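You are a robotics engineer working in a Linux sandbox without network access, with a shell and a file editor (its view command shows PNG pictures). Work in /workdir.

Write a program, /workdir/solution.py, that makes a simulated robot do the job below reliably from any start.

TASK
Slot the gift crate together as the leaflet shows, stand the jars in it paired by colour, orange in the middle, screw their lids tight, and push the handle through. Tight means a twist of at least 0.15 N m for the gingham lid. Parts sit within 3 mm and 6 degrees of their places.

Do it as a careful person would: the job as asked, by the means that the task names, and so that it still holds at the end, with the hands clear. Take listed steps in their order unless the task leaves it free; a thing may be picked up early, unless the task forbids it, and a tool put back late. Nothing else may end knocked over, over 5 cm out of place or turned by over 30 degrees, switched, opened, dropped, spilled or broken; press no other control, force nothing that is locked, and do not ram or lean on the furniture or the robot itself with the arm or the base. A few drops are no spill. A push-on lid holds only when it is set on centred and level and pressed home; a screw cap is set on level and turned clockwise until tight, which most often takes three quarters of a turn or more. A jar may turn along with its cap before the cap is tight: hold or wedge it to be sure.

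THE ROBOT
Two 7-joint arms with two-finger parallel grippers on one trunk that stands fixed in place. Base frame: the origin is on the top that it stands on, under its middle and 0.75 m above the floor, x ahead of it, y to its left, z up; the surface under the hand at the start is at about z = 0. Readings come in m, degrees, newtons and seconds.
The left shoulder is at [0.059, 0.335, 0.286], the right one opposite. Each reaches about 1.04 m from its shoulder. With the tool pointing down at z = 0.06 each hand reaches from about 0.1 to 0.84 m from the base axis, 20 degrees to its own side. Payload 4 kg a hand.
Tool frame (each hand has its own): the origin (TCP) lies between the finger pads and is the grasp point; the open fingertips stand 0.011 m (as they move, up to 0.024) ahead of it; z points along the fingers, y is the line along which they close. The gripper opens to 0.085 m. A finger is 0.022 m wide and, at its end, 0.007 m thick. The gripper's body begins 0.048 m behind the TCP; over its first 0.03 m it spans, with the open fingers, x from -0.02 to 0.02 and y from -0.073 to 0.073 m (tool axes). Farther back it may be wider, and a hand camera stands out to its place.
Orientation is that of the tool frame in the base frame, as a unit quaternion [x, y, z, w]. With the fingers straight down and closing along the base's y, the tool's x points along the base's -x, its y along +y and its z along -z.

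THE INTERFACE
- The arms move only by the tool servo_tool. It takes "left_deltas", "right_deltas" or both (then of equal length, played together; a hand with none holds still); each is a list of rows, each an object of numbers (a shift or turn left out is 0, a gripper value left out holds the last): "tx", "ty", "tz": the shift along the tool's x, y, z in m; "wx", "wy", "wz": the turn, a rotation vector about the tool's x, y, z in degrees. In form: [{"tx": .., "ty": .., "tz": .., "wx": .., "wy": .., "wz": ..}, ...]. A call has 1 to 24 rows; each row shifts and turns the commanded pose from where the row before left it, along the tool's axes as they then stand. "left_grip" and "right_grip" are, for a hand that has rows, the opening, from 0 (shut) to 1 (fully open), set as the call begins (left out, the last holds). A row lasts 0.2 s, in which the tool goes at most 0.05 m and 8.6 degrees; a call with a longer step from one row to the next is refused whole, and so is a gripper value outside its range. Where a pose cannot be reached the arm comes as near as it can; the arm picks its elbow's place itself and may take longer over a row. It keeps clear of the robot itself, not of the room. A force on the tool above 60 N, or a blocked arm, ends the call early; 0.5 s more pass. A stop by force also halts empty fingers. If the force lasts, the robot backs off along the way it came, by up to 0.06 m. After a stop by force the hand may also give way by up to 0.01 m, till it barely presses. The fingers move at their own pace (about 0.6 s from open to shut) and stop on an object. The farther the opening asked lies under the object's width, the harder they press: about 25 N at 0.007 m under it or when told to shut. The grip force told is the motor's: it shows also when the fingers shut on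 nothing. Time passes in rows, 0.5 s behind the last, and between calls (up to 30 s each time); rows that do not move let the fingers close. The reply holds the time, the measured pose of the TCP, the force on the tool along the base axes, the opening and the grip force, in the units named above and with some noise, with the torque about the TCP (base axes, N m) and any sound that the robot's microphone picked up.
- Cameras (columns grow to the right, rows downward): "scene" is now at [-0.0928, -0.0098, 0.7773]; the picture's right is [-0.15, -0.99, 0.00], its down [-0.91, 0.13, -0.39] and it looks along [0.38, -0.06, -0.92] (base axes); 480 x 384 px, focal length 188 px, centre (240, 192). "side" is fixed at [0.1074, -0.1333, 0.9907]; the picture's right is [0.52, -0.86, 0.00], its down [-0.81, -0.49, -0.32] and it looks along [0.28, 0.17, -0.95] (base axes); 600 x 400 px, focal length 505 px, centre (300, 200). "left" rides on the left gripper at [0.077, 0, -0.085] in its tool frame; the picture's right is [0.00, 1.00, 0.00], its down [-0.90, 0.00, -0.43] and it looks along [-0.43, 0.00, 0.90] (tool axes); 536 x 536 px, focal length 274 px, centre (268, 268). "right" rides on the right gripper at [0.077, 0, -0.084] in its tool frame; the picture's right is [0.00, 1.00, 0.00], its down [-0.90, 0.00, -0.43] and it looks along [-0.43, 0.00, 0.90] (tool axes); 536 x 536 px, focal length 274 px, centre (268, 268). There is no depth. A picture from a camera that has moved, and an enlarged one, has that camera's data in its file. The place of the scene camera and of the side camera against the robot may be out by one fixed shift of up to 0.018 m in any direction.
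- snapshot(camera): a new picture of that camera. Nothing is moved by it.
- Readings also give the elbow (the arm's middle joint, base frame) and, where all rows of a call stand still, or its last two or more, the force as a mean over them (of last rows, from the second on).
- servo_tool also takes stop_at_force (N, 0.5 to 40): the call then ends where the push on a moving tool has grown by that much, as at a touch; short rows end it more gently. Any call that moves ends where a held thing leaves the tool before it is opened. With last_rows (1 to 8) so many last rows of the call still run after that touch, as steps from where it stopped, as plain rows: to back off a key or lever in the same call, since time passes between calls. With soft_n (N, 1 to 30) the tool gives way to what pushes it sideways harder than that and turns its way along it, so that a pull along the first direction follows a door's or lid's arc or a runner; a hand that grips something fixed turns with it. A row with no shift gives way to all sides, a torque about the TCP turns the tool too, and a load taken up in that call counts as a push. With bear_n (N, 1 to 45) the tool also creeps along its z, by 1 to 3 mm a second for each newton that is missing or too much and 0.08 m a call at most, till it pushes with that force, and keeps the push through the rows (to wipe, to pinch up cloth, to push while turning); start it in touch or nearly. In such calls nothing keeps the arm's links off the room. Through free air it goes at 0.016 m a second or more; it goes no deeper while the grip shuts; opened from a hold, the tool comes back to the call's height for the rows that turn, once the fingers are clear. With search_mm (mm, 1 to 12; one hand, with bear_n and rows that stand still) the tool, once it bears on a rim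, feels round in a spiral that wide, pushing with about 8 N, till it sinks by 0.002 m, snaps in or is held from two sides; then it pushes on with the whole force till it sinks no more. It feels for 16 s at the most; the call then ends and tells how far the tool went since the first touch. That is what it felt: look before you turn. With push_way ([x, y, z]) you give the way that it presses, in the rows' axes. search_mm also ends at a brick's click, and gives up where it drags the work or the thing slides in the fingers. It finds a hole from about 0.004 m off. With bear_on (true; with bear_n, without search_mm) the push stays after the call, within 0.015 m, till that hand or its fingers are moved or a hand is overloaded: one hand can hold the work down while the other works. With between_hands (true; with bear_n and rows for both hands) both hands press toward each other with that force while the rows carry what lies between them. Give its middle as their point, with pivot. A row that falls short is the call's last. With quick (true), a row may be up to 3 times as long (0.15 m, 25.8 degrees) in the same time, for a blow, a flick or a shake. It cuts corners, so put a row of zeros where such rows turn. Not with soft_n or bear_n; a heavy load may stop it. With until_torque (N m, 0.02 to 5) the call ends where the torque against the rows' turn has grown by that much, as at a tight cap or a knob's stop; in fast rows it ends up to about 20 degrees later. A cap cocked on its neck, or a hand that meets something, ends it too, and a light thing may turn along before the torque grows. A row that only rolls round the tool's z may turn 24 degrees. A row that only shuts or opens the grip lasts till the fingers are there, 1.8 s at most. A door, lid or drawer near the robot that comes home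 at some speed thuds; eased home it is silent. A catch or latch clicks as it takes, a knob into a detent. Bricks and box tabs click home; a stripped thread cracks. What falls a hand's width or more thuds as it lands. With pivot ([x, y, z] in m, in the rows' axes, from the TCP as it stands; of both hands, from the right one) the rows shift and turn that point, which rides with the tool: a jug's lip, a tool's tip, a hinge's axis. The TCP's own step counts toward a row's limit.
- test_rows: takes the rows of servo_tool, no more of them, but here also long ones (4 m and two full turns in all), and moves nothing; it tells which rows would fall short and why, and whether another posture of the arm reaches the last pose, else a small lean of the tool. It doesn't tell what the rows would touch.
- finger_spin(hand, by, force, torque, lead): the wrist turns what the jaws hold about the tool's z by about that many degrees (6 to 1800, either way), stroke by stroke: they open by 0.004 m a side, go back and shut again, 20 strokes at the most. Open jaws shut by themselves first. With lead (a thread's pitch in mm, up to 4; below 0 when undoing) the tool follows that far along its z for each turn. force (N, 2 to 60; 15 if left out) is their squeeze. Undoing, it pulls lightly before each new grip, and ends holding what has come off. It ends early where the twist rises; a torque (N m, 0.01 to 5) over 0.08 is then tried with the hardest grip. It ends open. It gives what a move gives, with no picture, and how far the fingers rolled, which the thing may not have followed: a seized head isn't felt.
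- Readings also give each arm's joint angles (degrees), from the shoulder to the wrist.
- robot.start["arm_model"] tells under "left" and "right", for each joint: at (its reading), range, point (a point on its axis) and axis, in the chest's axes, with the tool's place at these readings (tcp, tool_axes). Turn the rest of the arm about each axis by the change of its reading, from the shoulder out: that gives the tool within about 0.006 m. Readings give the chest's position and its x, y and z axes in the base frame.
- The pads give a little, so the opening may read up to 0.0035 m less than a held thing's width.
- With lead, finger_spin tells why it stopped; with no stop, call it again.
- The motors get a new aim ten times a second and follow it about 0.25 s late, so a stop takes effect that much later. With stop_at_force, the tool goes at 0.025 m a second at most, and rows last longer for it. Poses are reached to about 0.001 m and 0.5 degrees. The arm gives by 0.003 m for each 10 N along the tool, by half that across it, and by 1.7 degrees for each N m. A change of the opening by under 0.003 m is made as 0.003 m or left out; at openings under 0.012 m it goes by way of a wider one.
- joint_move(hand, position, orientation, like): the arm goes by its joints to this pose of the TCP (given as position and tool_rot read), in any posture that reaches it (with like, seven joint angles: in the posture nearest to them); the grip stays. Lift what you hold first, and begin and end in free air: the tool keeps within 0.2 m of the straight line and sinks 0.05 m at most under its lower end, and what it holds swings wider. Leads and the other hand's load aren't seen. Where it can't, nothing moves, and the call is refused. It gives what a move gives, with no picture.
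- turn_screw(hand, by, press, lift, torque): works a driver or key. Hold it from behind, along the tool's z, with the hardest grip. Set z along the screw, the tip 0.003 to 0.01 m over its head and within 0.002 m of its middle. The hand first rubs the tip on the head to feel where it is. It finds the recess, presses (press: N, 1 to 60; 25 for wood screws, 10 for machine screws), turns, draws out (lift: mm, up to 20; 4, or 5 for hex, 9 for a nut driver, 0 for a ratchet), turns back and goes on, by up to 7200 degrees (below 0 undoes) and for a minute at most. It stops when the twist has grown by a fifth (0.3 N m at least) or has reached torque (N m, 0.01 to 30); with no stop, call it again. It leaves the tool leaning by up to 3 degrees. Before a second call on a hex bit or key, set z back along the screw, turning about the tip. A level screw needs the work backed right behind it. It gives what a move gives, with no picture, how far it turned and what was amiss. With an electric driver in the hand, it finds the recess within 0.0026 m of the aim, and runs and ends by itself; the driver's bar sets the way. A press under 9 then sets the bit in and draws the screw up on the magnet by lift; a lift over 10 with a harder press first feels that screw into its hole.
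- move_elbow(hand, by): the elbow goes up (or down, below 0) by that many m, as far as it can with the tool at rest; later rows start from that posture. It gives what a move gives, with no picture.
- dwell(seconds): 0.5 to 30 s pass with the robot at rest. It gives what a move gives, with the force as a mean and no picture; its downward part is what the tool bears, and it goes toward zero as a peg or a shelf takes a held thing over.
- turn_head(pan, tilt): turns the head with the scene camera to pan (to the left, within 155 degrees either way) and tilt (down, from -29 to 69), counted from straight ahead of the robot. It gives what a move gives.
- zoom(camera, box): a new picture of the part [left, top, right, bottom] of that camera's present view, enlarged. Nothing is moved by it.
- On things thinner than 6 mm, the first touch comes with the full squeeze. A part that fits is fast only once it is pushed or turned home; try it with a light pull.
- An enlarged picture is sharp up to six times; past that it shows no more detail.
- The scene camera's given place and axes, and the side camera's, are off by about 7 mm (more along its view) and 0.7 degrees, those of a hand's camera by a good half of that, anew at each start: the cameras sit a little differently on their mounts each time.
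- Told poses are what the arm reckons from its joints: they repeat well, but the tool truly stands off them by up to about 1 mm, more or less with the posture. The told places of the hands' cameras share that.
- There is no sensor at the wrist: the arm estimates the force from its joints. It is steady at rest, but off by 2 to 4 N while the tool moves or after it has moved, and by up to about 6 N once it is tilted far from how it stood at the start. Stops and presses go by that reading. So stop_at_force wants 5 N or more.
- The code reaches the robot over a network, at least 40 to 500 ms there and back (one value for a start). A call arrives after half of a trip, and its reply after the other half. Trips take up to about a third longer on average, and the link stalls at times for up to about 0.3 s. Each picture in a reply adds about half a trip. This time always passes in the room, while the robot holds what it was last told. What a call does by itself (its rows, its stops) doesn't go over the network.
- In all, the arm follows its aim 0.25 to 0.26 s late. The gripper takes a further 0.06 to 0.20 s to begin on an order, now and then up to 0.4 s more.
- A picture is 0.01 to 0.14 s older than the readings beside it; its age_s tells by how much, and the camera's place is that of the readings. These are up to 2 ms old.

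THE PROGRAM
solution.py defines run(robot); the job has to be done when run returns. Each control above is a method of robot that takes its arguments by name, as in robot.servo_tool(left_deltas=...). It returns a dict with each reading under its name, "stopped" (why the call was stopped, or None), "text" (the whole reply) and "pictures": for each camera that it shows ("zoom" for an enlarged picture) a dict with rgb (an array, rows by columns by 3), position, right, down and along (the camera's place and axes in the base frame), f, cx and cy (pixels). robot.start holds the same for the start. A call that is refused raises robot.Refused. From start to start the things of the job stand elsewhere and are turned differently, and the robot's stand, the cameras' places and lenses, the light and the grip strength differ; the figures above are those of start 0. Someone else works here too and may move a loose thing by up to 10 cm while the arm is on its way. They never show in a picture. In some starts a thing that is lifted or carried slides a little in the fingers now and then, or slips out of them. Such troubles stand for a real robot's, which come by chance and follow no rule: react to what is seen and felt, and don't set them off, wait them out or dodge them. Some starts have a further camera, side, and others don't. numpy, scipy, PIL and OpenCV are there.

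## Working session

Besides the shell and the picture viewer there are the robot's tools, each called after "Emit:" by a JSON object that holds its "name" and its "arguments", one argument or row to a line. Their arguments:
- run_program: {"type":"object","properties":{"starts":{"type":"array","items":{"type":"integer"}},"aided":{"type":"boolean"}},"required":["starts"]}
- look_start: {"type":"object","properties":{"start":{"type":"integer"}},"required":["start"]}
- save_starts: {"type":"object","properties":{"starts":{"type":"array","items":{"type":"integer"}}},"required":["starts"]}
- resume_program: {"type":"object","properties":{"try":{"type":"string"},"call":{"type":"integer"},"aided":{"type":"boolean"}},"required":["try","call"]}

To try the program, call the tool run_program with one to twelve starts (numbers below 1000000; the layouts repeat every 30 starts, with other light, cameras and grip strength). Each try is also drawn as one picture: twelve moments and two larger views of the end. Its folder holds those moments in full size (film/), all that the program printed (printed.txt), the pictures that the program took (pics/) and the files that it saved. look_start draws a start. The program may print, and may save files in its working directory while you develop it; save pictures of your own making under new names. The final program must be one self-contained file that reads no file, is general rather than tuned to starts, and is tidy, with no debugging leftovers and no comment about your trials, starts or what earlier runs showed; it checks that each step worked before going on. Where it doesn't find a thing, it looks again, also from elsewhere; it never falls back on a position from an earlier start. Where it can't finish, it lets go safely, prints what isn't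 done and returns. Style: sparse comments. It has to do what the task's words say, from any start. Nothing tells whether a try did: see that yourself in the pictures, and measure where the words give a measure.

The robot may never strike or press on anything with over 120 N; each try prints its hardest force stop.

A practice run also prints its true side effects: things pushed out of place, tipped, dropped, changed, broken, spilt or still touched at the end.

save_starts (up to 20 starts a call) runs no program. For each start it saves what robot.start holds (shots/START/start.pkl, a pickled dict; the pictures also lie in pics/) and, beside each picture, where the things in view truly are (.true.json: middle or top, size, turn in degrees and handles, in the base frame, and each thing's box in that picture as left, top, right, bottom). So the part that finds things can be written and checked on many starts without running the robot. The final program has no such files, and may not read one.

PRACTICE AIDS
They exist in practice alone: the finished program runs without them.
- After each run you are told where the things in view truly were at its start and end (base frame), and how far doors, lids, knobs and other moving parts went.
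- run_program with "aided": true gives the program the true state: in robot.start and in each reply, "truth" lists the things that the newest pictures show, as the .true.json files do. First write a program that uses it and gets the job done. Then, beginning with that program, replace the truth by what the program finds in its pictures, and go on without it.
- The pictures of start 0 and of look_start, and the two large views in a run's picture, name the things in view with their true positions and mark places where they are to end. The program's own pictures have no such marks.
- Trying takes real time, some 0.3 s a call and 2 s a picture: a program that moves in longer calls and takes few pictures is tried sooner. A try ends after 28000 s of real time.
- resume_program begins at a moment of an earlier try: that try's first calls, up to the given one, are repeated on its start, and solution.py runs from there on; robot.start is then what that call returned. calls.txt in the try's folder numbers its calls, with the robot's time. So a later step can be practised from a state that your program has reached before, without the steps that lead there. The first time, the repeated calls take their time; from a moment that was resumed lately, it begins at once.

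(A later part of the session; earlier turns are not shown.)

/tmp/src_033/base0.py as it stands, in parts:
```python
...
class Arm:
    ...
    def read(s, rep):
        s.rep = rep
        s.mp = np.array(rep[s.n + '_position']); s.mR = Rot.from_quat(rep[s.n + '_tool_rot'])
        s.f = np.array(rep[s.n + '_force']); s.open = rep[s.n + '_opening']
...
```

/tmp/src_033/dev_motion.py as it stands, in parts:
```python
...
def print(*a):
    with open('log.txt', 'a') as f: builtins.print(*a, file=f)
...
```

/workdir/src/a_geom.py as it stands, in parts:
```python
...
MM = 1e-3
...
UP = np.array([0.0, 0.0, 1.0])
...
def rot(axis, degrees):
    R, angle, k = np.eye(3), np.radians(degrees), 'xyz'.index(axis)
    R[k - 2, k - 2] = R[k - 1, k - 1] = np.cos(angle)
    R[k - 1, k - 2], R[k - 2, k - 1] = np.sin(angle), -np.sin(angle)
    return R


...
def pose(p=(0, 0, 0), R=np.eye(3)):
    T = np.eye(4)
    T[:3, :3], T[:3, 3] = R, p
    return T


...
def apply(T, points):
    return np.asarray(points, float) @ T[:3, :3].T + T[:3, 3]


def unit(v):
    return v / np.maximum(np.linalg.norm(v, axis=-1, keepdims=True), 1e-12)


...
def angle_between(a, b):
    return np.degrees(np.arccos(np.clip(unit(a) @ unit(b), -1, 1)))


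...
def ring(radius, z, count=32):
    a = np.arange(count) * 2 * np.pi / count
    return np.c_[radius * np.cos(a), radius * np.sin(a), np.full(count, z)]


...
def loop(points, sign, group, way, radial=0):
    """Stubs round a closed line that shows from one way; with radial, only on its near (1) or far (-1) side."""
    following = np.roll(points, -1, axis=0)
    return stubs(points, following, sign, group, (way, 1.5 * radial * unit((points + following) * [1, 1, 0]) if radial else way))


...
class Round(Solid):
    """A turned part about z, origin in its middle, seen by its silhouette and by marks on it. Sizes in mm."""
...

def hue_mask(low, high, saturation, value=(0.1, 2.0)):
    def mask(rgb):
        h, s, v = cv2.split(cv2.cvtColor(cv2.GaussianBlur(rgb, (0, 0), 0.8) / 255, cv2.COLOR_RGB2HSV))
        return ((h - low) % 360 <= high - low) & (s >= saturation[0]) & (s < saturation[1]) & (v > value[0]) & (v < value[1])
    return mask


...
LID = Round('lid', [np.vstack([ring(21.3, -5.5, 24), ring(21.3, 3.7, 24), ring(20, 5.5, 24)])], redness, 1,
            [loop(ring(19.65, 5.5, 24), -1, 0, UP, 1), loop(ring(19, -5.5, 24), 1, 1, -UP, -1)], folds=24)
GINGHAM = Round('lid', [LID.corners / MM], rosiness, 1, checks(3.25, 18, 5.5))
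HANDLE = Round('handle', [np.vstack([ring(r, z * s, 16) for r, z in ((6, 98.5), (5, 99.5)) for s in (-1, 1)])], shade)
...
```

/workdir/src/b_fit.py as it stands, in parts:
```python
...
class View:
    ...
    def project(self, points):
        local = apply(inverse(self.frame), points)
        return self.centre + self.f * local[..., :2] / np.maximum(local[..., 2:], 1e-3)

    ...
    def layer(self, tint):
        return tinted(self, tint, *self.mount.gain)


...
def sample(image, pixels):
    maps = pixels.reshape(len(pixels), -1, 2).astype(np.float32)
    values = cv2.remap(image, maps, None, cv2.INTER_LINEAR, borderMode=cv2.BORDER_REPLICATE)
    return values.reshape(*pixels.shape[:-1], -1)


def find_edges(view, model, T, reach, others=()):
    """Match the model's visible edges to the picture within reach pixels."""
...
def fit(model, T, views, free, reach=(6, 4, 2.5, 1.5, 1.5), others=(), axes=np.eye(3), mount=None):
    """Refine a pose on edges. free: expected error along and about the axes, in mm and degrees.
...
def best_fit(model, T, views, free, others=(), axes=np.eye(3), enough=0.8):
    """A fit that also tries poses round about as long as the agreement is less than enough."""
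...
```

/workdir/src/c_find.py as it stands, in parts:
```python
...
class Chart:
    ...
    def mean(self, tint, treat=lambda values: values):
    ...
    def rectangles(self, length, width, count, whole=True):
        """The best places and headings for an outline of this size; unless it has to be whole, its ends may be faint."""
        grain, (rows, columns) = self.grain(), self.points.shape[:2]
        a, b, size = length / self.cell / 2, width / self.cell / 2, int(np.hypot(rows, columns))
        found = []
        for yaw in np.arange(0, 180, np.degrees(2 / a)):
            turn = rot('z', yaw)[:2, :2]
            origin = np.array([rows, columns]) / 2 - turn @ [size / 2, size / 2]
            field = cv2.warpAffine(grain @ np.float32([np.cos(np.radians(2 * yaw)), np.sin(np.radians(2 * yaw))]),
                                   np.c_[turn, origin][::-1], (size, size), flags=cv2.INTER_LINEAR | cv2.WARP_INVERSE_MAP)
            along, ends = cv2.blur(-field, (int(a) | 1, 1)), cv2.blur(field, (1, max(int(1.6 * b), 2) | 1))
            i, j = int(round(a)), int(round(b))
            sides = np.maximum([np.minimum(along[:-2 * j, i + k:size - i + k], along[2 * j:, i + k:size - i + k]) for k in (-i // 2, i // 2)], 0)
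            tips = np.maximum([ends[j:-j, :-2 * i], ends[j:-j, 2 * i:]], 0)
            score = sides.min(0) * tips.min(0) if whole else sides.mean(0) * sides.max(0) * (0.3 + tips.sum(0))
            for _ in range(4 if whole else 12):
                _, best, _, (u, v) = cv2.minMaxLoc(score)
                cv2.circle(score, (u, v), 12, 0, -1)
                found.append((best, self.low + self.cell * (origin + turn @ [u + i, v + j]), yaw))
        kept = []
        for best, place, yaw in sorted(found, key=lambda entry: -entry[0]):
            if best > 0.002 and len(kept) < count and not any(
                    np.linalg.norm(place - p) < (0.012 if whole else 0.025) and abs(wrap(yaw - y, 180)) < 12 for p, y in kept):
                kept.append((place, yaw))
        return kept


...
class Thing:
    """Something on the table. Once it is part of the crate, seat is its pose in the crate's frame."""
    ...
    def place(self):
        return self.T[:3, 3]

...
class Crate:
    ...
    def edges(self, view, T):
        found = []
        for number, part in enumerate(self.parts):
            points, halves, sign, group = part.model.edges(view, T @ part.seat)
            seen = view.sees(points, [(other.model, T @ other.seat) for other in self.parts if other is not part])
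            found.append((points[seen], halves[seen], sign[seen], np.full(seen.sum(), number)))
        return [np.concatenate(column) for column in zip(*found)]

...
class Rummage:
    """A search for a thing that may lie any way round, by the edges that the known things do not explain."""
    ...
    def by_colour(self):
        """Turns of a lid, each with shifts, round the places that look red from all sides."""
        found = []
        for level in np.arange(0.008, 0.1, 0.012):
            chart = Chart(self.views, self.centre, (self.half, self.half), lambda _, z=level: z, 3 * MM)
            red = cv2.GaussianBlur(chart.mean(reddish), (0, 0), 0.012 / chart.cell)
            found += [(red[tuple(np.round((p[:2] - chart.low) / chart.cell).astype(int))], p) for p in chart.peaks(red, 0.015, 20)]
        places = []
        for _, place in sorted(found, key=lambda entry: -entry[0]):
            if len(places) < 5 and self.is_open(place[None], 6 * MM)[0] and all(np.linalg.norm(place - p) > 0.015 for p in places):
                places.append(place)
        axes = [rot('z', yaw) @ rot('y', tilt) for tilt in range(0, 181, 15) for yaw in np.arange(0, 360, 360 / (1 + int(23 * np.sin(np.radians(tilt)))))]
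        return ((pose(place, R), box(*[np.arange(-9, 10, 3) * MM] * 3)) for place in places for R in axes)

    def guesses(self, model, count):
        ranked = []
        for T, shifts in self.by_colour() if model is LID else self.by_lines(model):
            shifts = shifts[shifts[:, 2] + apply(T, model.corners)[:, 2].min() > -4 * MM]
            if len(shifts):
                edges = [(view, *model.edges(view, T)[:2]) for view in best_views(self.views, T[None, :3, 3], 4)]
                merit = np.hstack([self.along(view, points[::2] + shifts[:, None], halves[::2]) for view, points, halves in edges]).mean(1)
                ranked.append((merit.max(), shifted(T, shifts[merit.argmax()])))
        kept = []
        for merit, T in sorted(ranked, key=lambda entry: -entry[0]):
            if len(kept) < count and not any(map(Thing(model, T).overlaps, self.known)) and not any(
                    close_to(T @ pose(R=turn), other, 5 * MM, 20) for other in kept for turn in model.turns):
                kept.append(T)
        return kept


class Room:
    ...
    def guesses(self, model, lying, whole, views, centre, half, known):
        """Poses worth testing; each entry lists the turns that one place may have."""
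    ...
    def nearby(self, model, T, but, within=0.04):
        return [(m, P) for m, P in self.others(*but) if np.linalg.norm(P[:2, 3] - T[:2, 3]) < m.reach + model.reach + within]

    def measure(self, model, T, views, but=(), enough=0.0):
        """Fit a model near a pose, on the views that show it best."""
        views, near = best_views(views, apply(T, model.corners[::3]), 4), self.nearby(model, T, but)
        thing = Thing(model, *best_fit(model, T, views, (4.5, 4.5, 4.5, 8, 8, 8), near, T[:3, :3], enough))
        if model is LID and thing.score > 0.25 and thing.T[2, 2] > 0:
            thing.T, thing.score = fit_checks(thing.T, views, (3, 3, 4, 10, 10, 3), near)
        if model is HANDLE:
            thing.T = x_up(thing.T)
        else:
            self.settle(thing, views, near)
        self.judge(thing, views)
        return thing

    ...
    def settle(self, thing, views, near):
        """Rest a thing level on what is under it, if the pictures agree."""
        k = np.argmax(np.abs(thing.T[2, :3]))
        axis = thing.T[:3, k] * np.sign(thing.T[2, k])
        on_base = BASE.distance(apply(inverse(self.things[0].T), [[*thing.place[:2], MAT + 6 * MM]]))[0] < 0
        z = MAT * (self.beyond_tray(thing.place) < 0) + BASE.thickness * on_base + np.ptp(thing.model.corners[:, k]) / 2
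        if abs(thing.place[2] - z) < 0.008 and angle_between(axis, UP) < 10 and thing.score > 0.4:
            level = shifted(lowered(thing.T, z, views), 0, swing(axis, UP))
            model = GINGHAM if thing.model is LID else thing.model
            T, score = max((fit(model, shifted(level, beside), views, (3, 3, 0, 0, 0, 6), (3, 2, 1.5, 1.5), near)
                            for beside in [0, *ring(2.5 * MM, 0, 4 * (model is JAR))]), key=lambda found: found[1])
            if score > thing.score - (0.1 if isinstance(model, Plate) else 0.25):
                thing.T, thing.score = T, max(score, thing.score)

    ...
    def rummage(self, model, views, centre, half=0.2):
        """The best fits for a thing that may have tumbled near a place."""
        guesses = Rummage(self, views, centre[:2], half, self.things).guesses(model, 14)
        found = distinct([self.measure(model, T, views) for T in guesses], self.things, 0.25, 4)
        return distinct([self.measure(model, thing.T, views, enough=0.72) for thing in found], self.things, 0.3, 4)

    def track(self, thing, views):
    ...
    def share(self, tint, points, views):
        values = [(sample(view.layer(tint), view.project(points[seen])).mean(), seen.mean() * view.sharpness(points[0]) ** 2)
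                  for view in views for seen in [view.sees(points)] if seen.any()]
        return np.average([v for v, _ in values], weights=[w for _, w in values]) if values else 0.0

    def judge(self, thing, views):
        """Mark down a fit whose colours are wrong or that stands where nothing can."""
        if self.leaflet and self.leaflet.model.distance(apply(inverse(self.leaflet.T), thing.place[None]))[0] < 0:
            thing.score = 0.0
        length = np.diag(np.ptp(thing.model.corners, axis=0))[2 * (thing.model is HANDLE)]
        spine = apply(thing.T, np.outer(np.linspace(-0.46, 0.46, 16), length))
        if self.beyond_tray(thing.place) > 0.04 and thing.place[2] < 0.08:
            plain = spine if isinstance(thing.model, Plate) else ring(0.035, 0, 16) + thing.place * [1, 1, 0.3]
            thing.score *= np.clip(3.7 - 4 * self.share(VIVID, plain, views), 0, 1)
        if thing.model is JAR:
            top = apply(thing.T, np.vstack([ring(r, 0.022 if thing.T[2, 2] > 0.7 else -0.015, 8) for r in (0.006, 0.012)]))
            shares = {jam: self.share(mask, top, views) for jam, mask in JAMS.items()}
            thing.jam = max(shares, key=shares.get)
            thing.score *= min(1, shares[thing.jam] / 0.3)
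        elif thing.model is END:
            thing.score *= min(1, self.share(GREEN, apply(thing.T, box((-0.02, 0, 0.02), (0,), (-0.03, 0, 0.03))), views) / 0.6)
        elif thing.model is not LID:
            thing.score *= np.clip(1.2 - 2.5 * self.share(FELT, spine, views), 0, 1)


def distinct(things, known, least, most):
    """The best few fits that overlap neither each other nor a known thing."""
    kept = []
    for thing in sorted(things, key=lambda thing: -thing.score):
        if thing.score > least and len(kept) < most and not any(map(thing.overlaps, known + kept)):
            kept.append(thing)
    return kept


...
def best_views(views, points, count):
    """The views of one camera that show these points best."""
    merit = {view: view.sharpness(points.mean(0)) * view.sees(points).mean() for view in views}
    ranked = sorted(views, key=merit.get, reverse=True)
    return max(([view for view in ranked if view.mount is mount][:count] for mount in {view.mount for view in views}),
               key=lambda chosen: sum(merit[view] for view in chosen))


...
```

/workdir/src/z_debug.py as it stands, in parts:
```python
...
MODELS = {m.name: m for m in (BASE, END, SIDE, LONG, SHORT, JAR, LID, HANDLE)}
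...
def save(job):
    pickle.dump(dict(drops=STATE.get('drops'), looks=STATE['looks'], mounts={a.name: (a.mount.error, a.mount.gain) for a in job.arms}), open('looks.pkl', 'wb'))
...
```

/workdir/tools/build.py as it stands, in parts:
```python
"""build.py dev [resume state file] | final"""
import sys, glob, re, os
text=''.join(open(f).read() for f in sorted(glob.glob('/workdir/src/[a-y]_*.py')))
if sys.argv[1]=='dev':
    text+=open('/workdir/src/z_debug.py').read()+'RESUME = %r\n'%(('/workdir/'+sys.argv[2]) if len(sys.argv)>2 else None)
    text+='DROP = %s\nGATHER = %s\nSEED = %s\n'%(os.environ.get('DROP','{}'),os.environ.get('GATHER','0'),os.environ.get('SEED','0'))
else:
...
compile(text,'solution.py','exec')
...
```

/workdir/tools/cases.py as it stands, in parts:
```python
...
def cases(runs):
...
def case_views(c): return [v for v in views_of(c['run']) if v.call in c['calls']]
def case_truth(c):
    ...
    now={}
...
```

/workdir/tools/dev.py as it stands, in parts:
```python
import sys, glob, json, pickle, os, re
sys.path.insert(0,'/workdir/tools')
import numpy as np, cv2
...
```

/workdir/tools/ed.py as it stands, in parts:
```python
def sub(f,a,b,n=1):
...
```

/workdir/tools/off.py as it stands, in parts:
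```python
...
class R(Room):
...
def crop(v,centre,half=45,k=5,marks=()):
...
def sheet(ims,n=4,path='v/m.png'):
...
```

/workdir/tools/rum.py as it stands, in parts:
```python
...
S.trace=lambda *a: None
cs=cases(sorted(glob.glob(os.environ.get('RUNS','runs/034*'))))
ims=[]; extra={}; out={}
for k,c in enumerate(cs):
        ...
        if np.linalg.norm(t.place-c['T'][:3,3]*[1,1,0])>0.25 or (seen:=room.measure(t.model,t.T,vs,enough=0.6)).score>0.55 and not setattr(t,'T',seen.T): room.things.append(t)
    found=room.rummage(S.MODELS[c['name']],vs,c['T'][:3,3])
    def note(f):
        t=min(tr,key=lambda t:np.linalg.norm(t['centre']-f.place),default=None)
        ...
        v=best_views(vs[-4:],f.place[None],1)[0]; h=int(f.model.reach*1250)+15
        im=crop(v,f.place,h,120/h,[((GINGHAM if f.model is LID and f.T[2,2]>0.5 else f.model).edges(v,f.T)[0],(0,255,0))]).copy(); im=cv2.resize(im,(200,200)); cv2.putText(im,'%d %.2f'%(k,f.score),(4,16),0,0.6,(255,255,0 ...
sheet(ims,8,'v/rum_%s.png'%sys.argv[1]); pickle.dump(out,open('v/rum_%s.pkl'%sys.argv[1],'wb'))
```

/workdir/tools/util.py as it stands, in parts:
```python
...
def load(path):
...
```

```bash
sleep 270; tail -n +31 /tmp/a.txt | cut -c1-150; tail -n +30 /tmp/b.txt | cut -c1-150; cd /workdir; cat > tools/t3.py <<'EOF'
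from cases import *
cs=cases(sorted(glob.glob('runs/034*')))
ims=[]
for k in (24,52,60):
    c=cs[k]; vs=case_views(c)
    for v in (vs[0],vs[-2]):
        im=cv2.resize(v.rgb,(450,450)); cv2.putText(im,str(k),(4,16),0,0.6,(255,255,0),2); ims.append(im)
sheet(ims[::2]+ims[1::2],3)
EOF
python3 tools/t3.py
```

```text
30 jar apricot 18s 0.85 apricot tilt 0 d0/0
31 lid  9s 
32 jar grape 20s 0.76 cherry tilt 113 d217/113 | 0.60 grape tilt 147 d8/113
33 lid  12s 0.85  tilt 180
34 lid  11s 0.92  tilt 0
35 jar apricot 17s 0.87 apricot tilt 177 d12/0
36 lid  20s 
37 long divider  14s 0.91  tilt 90 d1/90
38 short divider  15s 0.84  tilt 28 d1/28 | 0.50  tilt 49 d133/28 | 0.46  tilt 9 d197/28
39 short divider  18s 0.85  tilt 0 d1/0
40 handle  16s 0.93  tilt 90 d1/90 | 0.35  tilt 90 d75/90 | 0.32  tilt 90 d57/90
41 jar cherry 18s 0.75 cherry tilt 90 d1/90
42 lid  10s 
43 jar apricot 17s 0.69 apricot tilt 180 d1/176
44 lid  12s 
74 jar cherry 14s 0.82 cherry tilt 90 d1/90
75 lid  9s 0.32  tilt 164 d3/180
76 jar apricot 17s 0.85 apricot tilt 0 d1/0
77 lid  8s 
78 jar grape 20s 0.88 grape tilt 51 d1/50 | 0.39 cherry tilt 125 d44/50
79 lid  11s 0.69  tilt 180 d1/180
80 jar cherry 17s 0.80 cherry tilt 91 d1/90 | 0.37 cherry tilt 110 d97/90
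81 lid  13s 0.65  tilt 180 d1/180
82 jar apricot 15s 0.83 apricot tilt 90 d1/90
83 lid  9s 0.89  tilt 16 d285/180
84 handle  19s 0.92  tilt 90 d1/90 | 0.43  tilt 90 d159/90
85 jar cherry 13s 0.73 cherry tilt 76 d0/76
86 lid  10s 0.87  tilt 0
87 jar apricot 18s 0.82 apricot tilt 180 d0/180
88 lid  11s 0.78  tilt 0 d1/0
89 jar grape 15s 0.81 grape tilt 0 d0/0
90 lid  12s 
91 jar cherry 19s 0.84 cherry tilt 0 d0/0
92 lid  11s 0.87  tilt 0 d259/180
93 jar apricot 19s 0.78 apricot tilt 0 d1/0
94 lid  14s 
```

View /workdir/v/m.png

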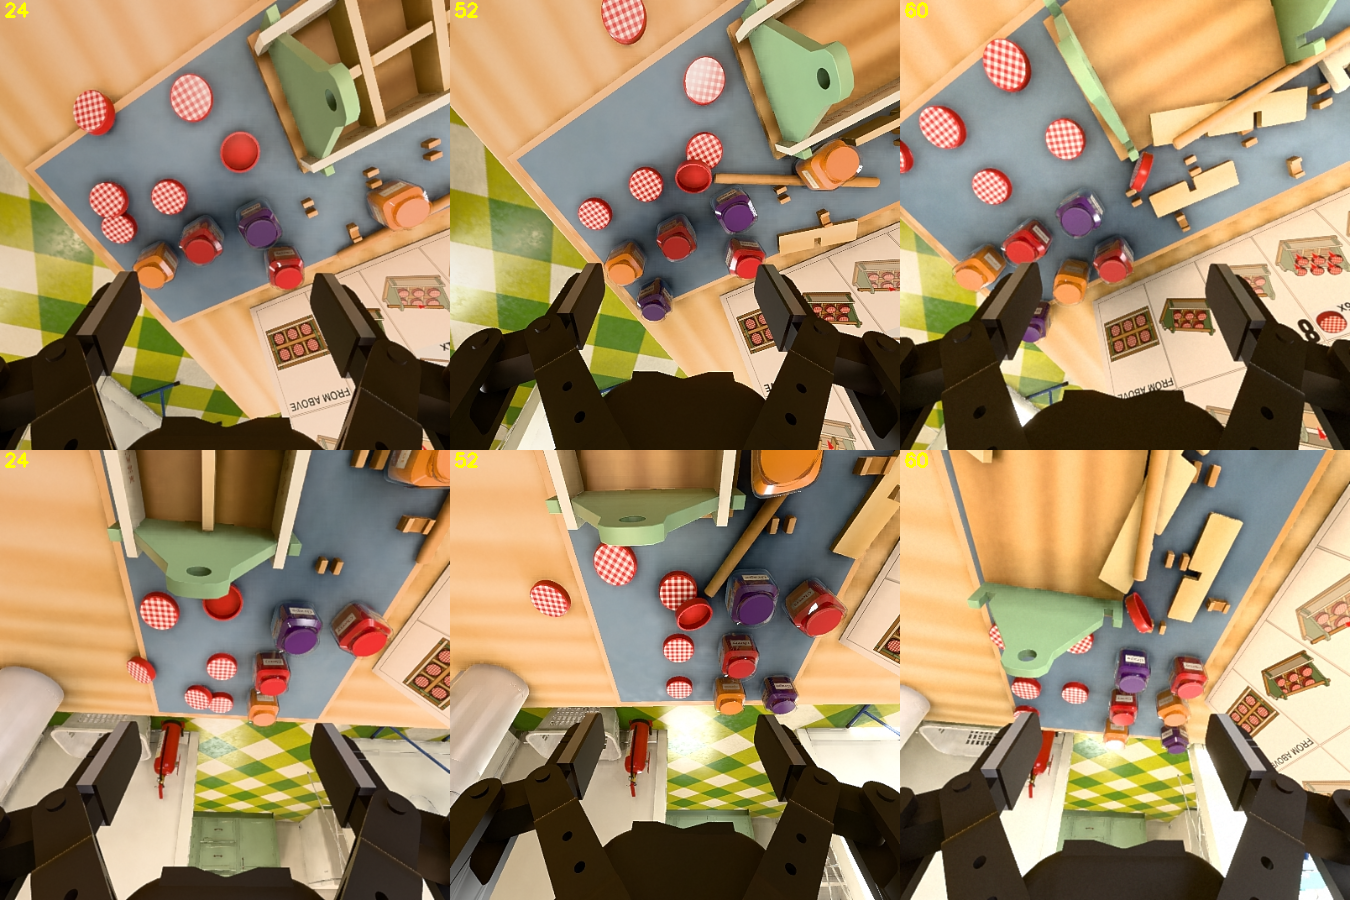

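```bash
cd /workdir; cat > tools/t3.py <<'EOF'
from cases import *
S.trace=lambda *a: None
cs=cases(sorted(glob.glob('runs/034*')))
ims=[]
for k in (24,52,60,31):
    c=cs[k]; vs=case_views(c)[-7:]; room=R(vs[0].info['things'],c['run']+'/state0.pkl')
    ru=Rummage(room,vs,c['T'][:2,3],0.2,room.things)
    print(k,[t['centre'] for t in case_truth(c)],{tuple(T[:3,3].round(3).tolist()) for T,_ in ru.by_colour()})
    gs=ru.guesses(LID,14)
    for T in gs[:8]:
        m=room.measure(LID,T,vs); print('   ',T[:3,3].round(3),'%.0f'%angle_between(T[:3,2],UP),'->',m.place.round(3),'%.0f %.2f'%(angle_between(m.T[:3,2],UP),m.score))
    if k==24:
        T=pose([0.356,-0.152,0.0145],rot('x',180))
        for v in vs[:6]:
            e=find_edges(v,LID,T,3); print([(g,e['weight'][e['group']==g].mean().round(2),e['shift'][e['group']==g].mean().round(2)) for g in np.unique(e['group'])])
            ims.append(crop(v,T[:3,3],32,7,[(e['points'],(0,255,0))]))
sheet(ims,3)
EOF
python3 tools/t3.py 2>&1 | sed 's/np.float[0-9]*//g'
```

```text
24 [[0.356, -0.152, 0.015], [0.287, -0.17, 0.015]] {(0.425, -0.242, 0.032), (0.422, -0.239, 0.056), (0.341, -0.311, 0.032), (0.335, -0.323, 0.008), (0.515, -0.17, 0.032)}
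    [ 0.425 -0.245  0.047] 150 -> [ 0.426 -0.246  0.048] 145 0.10
    [ 0.329 -0.314  0.017] 135 -> [ 0.329 -0.314  0.018] 143 0.23
    [ 0.329 -0.314  0.017] 135 -> [ 0.329 -0.314  0.02 ] 143 0.15
    [ 0.329 -0.314  0.017] 30 -> [ 0.328 -0.314  0.02 ] 16 0.87
    [ 0.509 -0.167  0.041] 135 -> [ 0.509 -0.168  0.041] 132 0.10
    [ 0.329 -0.314  0.017] 150 -> [ 0.329 -0.314  0.018] 159 0.16
    [ 0.425 -0.239  0.047] 150 -> [ 0.425 -0.239  0.046] 149 0.09
    [ 0.329 -0.314  0.017] 120 -> [ 0.329 -0.314  0.019] 125 0.16
[((1.0), (0.3), (-0.87)), ((5.0), (1.0), (-0.07))]
[((1.0), (0.03), (-0.63)), ((5.0), (0.94), (-0.43))]
[((1.0), (0.05), (-2.46)), ((5.0), (1.0), (-0.25))]
[((1.0), (0.03), (-2.21)), ((5.0), (1.0), (0.13))]
[((1.0), (0.08), (-1.74)), ((5.0), (1.0), (0.17))]
[((1.0), (0.14), (-0.95)), ((5.0), (0.67), (-0.75))]
52 [[0.298, -0.139, 0.015]] {(0.538, -0.186, 0.008), (0.508, -0.186, 0.044), (0.376, -0.189, 0.032), (0.22, -0.183, 0.02), (0.517, -0.186, 0.032)}
    [ 0.379 -0.195  0.026] 150 -> [ 0.379 -0.195  0.022] 155 0.25
    [ 0.382 -0.195  0.026] 135 -> [ 0.38  -0.196  0.027] 144 0.19
    [ 0.379 -0.195  0.023] 165 -> [ 0.38  -0.195  0.022] 165 0.27
    [ 0.382 -0.195  0.023] 150 -> [ 0.379 -0.195  0.022] 157 0.25
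    [ 0.379 -0.195  0.023] 0 -> [ 0.379 -0.196  0.024] 8 0.25
    [ 0.379 -0.195  0.023] 30 -> [ 0.379 -0.196  0.025] 13 0.28
    [ 0.379 -0.195  0.023] 165 -> [ 0.379 -0.195  0.023] 166 0.17
    [ 0.379 -0.195  0.023] 150 -> [ 0.38  -0.195  0.023] 162 0.33
60 [] {(0.44, -0.244, 0.056), (0.296, -0.241, 0.032), (0.509, -0.166, 0.068), (0.44, -0.265, 0.008), (0.44, -0.256, 0.032)}
    [ 0.44  -0.247  0.047] 30 -> [ 0.439 -0.247  0.046] 26 0.14
    [ 0.44  -0.244  0.05 ] 135 -> [ 0.44  -0.246  0.048] 134 0.09
    [ 0.437 -0.247  0.047] 150 -> [ 0.437 -0.247  0.046] 158 0.07
    [ 0.44  -0.247  0.047] 150 -> [ 0.439 -0.248  0.044] 155 0.16
    [ 0.44  -0.247  0.05 ] 180 -> [ 0.439 -0.245  0.05 ] 177 0.08
    [ 0.44  -0.247  0.047] 30 -> [ 0.439 -0.246  0.048] 25 0.19
    [ 0.44  -0.247  0.047] 120 -> [ 0.44  -0.25   0.043] 124 0.17
    [ 0.437 -0.244  0.053] 135 -> [ 0.438 -0.243  0.055] 136 0.06
31 [[0.355, -0.152, 0.015]] {(0.43, 0.021, 0.044), (0.436, 0.03, 0.032), (0.439, 0.045, 0.02), (0.427, 0.009, 0.056), (0.361, -0.33, 0.02)}
    [ 0.361 -0.33   0.017] 120 -> [ 0.36  -0.331  0.014] 121 0.20
    [ 0.361 -0.33   0.017] 30 -> [ 0.361 -0.33   0.015] 13 0.69
    [ 0.361 -0.333  0.011] 150 -> [ 0.36  -0.332  0.013] 149 0.36
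    [ 0.361 -0.33   0.017] 0 -> [ 0.361 -0.331  0.015] 0 0.94
    [ 0.361 -0.33   0.017] 180 -> [ 0.36  -0.331  0.014] 180 0.33
    [ 0.361 -0.33   0.017] 135 -> [ 0.36  -0.331  0.016] 142 0.26
    [ 0.361 -0.33   0.017] 135 -> [ 0.361 -0.33   0.016] 144 0.30
    [ 0.361 -0.33   0.017] 150 -> [ 0.36  -0.331  0.014] 153 0.34
```

View /workdir/v/m.png

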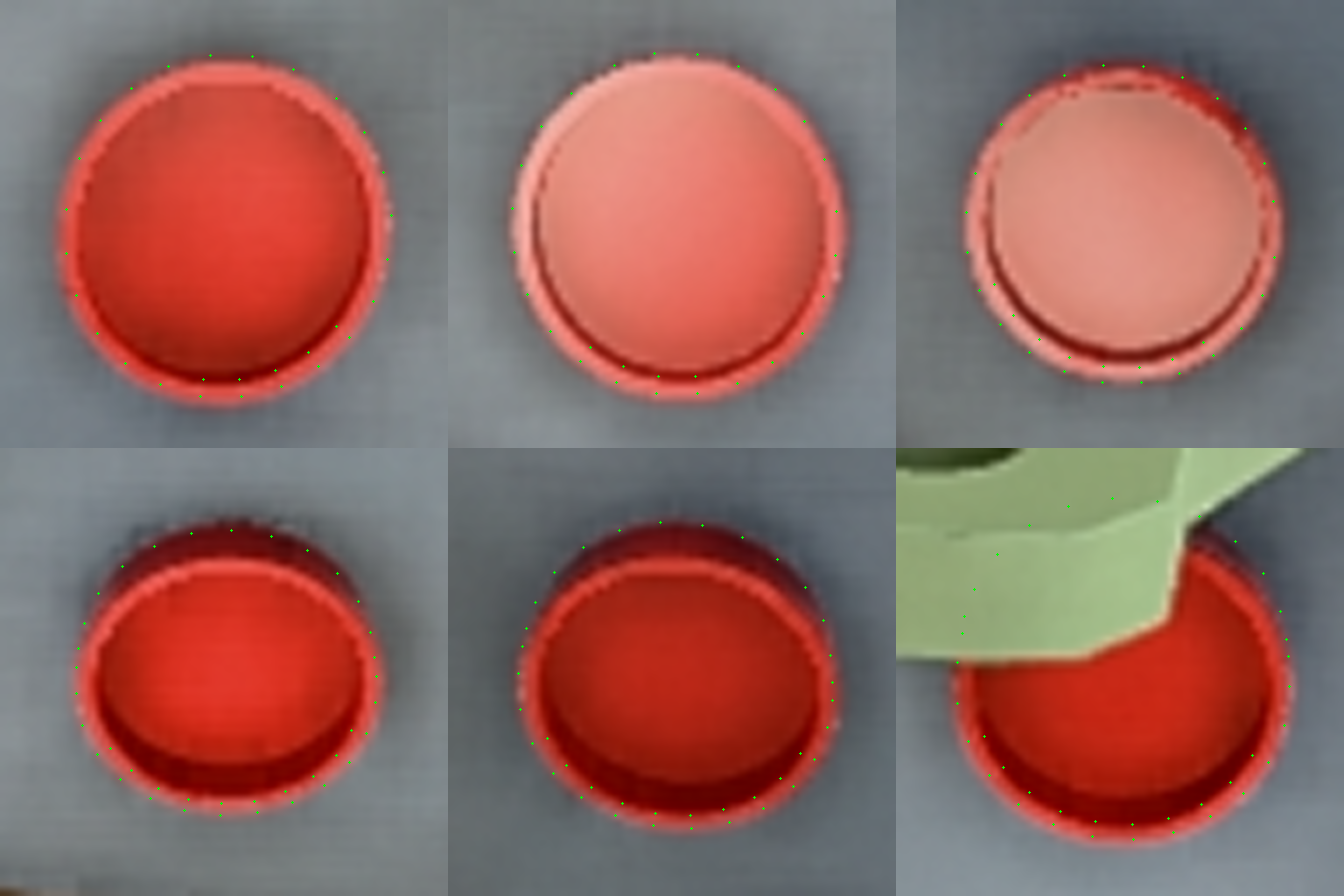

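```bash
cd /workdir && cat > tools/e1.py <<'EOF'
import sys; sys.path.insert(0,'/workdir/tools')
from ed import sub
sub('a_geom.py','''            [loop(ring(19.65, 5.5, 24), -1, 0, UP, 1), loop(ring(19, -5.5, 24), 1, 1, -UP, -1)], folds=24)
''','''            [loop(ring(19.65, 5.5, 24), -1, 0, UP, 1)], folds=24)
HOLLOW = Round('lid', [LID.corners / MM], shade, 0, [loop(ring(18.8, -5.5, 24), 0, 0, -UP, -1), loop(ring(21.4, -5.5, 24), 0, 1, -UP, 1)])
''')
sub('a_geom.py','''def hue_mask(''','''def chequered(rgb):
    green = rgb[..., 1]
    return cv2.GaussianBlur(np.abs(green - cv2.GaussianBlur(green, (0, 0), 2)), (0, 0), 1.5) > 7


def hue_mask(''')
s=open('/workdir/src/c_find.py').read()
a,b=s.index("        found = []\n        for level in np.arange(0.008"),s.index("        axes = [rot('z', yaw) @ rot('y', tilt)")
s=s[:a]+'''        span = np.arange(-self.half, self.half, 4 * MM)
        grid = np.stack(np.meshgrid(span + self.centre[0], span + self.centre[1], np.arange(0.008, 0.1, 0.006)), -1)
        red, places = 0, []
        for view in self.views:
            mask = view.layer(reddish)[..., 0] * view.uncovered
            for thing in self.known:
                if thing.model is LID or thing.jam == 'cherry':
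                    cv2.fillConvexPoly(mask, cv2.convexHull(view.project(apply(thing.T, thing.model.corners)).astype(np.int32)), 0.1)
            red = red + np.sqrt(np.abs(sample(cv2.GaussianBlur(mask, (0, 0), 9), view.project(grid))[..., 0]))
        for _ in range(4):
            places.append(grid.reshape(-1, 3)[red.argmax()])
            red[np.linalg.norm((grid - places[-1]) * [1, 1, 0.7], axis=-1) < 0.02] = 0
'''+s[b:]
open('/workdir/src/c_find.py','w').write(s)
sub('c_find.py','''                edges = [(view, *model.edges(view, T)[:2]) for view''','''                edges = [(view, *looks_of(model, T).edges(view, T)[:2]) for view''')
sub('c_find.py','''    def measure(self, model, T, views, but=(), enough=0.0):
        """Fit a model near a pose, on the views that show it best."""
        views, near = best_views(views, apply(T, model.corners[::3]), 4), self.nearby(model, T, but)
        thing = Thing(model, *best_fit(model, T, views, (4.5, 4.5, 4.5, 8, 8, 8), near, T[:3, :3], enough))
        if model is LID and thing.score > 0.25 and thing.T[2, 2] > 0:
''','''    def measure(self, model, T, views, but=(), enough=0.0, count=4):
        """Fit a model near a pose, on the views that show it best."""
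        views, near = best_views(views, apply(T, model.corners[::3]), count), self.nearby(model, T, but)
        thing = Thing(model, *best_fit(looks_of(model, T, views), T, views, (4.5, 4.5, 4.5, 8, 8, 8), near, T[:3, :3], enough))
        if looks_of(model, T, views) is LID and thing.score > 0.25:
''')
sub('c_find.py','''            model = GINGHAM if thing.model is LID else thing.model
''','''            model = GINGHAM if looks_of(thing.model, level, views) is LID else looks_of(thing.model, level, views)
''')
sub('c_find.py','''looks_of(model, T).edges''','''looks_of(model, T, [view]).edges''')
sub('c_find.py','''        elif thing.model is not LID:
''','''        elif looks_of(thing.model, thing.T, views) is HOLLOW:
            inside = apply(thing.T, ring(0.008, 0, 12))
            thing.score *= min(1.2 - self.share(chequered, inside, views), 1.25 * self.share(reddish, inside, views), 1)
        elif thing.model is not LID:
''')
sub('c_find.py','''def distinct(things''','''def looks_of(model, T, views):
    """The model to fit. A lid whose top is turned away is known by its mouth."""
    return HOLLOW if model is LID and max(unit(view.eye - T[:3, 3]) @ T[:3, 2] for view in views) < 0.55 else model


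def distinct(things''')
sub('c_find.py','''        found = distinct([self.measure(model, T, views) for T in guesses], self.things, 0.25, 4)
        return distinct([self.measure(model, thing.T, views, enough=0.72) for thing in found], self.things, 0.3, 4)
''','''        found = distinct([self.measure(model, T, views, count=7) for T in guesses], self.things, 0.25, 4)
        return distinct([self.measure(model, thing.T, views, (), 0.72, 7) for thing in found], self.things, 0.3, 4)
''')
EOF
python3 tools/e1.py && python3 tools/build.py dev && python3 - <<'EOF'
s=open('/workdir/tools/rum.py').read()
s=s.replace("    found=room.rummage(S.MODELS[c['name']],vs,c['T'][:3,3])\n","""    if os.environ.get('ONLY') and c['name'] not in os.environ['ONLY'] and str(k) not in os.environ['ONLY'].split():
        found=[]
        for n,T,sc,jam in OLD.get(k,[]): f=Thing(S.MODELS[n],T,sc); f.jam=jam; found.append(f)
        extra[c['run']]=[t for t in room.things if t in extra[c['run']]]+[f for f in found if f.score>0.65]; out[k]=OLD.get(k,[]); continue
    found=room.rummage(S.MODELS[c['name']],vs,c['T'][:3,3])
""").replace("ims=[]; extra","OLD={}\nfor f in glob.glob('v/rum_*.pkl'): OLD.update(pickle.load(open(f,'rb')))\nims=[]; extra").replace("(GINGHAM if f.model is LID and f.T[2,2]>0.5 else f.model)","looks_of(f.model,f.T,[v])")
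open('/workdir/tools/rum.py','w').write(s)
EOF
export OMP_NUM_THREADS=1 OPENBLAS_NUM_THREADS=1 ONLY="lid 17 35 32 67"; (python3 tools/rum.py a 10 19 22 23 24 > /tmp/a.txt 2>&1 & python3 tools/rum.py b 25 26 27 29 8 > /tmp/b.txt 2>&1; wait); cat /tmp/a.txt /tmp/b.txt | cut -c1-140; python3 -c "
from PIL import Image; import numpy as np
Image.fromarray(np.vstack([np.array(Image.open('v/rum_%s.png'%t)) for t in 'ab'])).save('v/m.png')"
```

```text
2470 lines
3 lid  10s 0.90  tilt 0
5 lid  11s 0.80  tilt 0 d1/0
7 lid  17s 0.86  tilt 0 d206/0
9 lid  18s 0.87  tilt 15 d0/15
17 jar cherry 20s 0.83 cherry tilt 0 d0/0
18 lid  17s 0.89  tilt 0
20 lid  19s 0.88  tilt 0 d1/0
22 lid  19s 0.85  tilt 16 d149/0
24 lid  18s 0.67  tilt 180 d1/180
26 lid  19s 0.69  tilt 80 d42/180
29 lid  13s 0.95  tilt 0
31 lid  16s 0.94  tilt 0 d1/0
32 jar grape 27s 0.73 cherry tilt 113 d217/113 | 0.60 grape tilt 147 d8/113
33 lid  19s 0.85  tilt 0
34 lid  15s 0.92  tilt 0
35 jar apricot 21s 0.85 apricot tilt 0 d1/0
36 lid  16s 0.74  tilt 151 d1/150
42 lid  15s 0.57  tilt 154
44 lid  11s 0.87  tilt 155 d136/0
50 lid  18s 0.92  tilt 0 d1/0
52 lid  11s 0.73  tilt 157 d99/0
60 lid  11s 0.57  tilt 90
62 lid  15s 0.87  tilt 0
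67 long divider  21s 0.83  tilt 8 d1/7 | 0.36  tilt 25 d144/7
72 lid  17s 0.89  tilt 0 d324/0
75 lid  11s 0.74  tilt 180 d1/180
77 lid  15s 0.74  tilt 112 d1/113
79 lid  13s 0.77  tilt 180 d111/114
81 lid  17s 0.75  tilt 179 d115/114
83 lid  14s 0.90  tilt 16 d285/180
86 lid  17s 0.87  tilt 0
88 lid  20s 0.80  tilt 0 d1/0
90 lid  14s 0.72  tilt 180 d1/180
92 lid  19s 0.87  tilt 0 d259/180
94 lid  13s 0.64  tilt 166 d325/180
```

View /workdir/v/m.png

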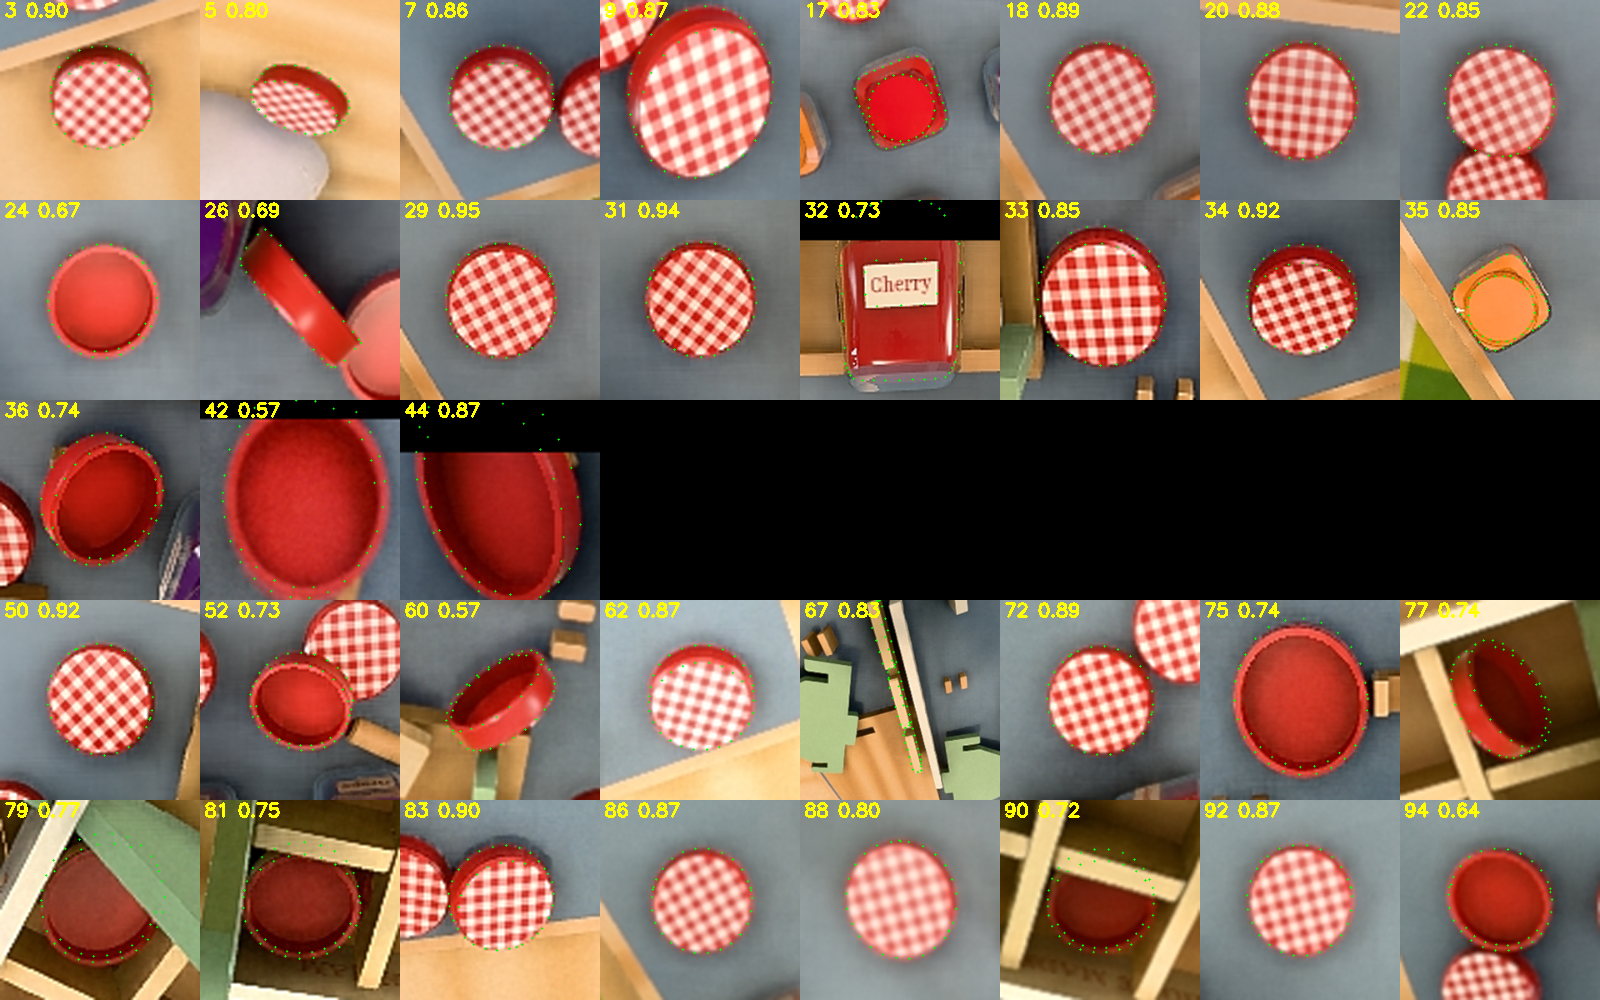

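```bash
cd /workdir; cat > tools/t3.py <<'EOF'
from cases import *
S.trace=lambda *a: None
cs=cases(sorted(glob.glob('runs/034*')))
OLD={}
for f in glob.glob('v/rum_*.pkl'): OLD.update(pickle.load(open(f,'rb')))
data=[]
for k in (24,26,36,42,52,60,75,94):
    c=cs[k]; vs=case_views(c)[-7:]; room=R(vs[0].info['things'],c['run']+'/state0.pkl'); data.append((vs,room,OLD[k][0][1]))
for ro,ri,rn in ((21.3,18.8,21.4),(21,18.8,21.1),(21,18.5,21.1),(20.7,18.5,20.8),(21,18.2,21.1),(20.7,18.2,20.8),(21,18.5,20.6)):
    M=Round('lid',[np.vstack([ring(ro,-5.5,24),ring(ro,3.7,24),ring(ro-1.3,5.5,24)])],shade,0,[loop(ring(ri,-5.5,24),0,0,-UP,-1),loop(ring(rn,-5.5,24),0,1,-UP,1)])
    print(ro,ri,rn,[round(float(fit(M,T,vs,(3,3,3,5,5,5),(3,2,1.5,1.5),room.nearby(LID,T,[]))[1]),2) for vs,room,T in data])
for vs,room,T in data:
    es=[e for e in (find_edges(v,M,T,2,room.nearby(LID,T,[])) for v in vs) if e]; g,w,s=(np.concatenate([e[n] for e in es]) for n in ('group','weight','shift'))
    print([(int(x),int((g==x).sum()),round(float(w[g==x].mean()),2),round(float(s[g==x].mean()),2),round(float(s[g==x].std()),2)) for x in np.unique(g)])
EOF
python3 tools/t3.py
```

```text
21.3 18.8 21.4 [0.65, 0.87, 0.75, 0.54, 0.73, 0.73, 0.74, 0.64]
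21 18.8 21.1 [0.63, 0.86, 0.74, 0.56, 0.73, 0.74, 0.73, 0.64]
21 18.5 21.1 [0.62, 0.86, 0.72, 0.53, 0.72, 0.72, 0.68, 0.63]
20.7 18.5 20.8 [0.58, 0.85, 0.7, 0.56, 0.69, 0.74, 0.78, 0.62]
21 18.2 21.1 [0.58, 0.86, 0.69, 0.51, 0.62, 0.66, 0.63, 0.62]
20.7 18.2 20.8 [0.57, 0.85, 0.66, 0.53, 0.64, 0.68, 0.73, 0.6]
21 18.5 20.6 [0.56, 0.86, 0.7, 0.52, 0.7, 0.74, 0.72, 0.59]
[(0, 51, 0.7, -0.17, 1.65), (1, 18, 1.0, 0.94, 0.92), (5, 173, 0.99, -0.18, 0.47)]
[(5, 185, 0.99, -0.09, 0.58)]
[(0, 60, 0.74, 0.01, 1.29), (1, 47, 1.0, 0.35, 1.07), (5, 189, 0.99, -0.18, 0.45)]
[(0, 56, 0.84, 0.37, 1.31), (1, 52, 0.96, 0.21, 1.11), (5, 193, 0.86, -0.07, 1.25)]
[(0, 65, 0.85, 0.54, 1.29), (1, 45, 1.0, -0.21, 0.99), (5, 192, 0.99, -0.12, 0.6)]
[(0, 11, 1.0, 0.78, 0.54), (1, 10, 1.0, -0.51, 0.68), (5, 192, 0.99, 0.05, 0.61)]
[(0, 60, 0.73, 0.2, 1.7), (1, 32, 1.0, 0.82, 0.52), (5, 188, 0.97, -0.2, 0.73)]
[(0, 63, 0.8, -0.35, 1.23), (1, 39, 1.0, 0.63, 0.82), (5, 185, 0.95, 0.14, 1.18)]
```

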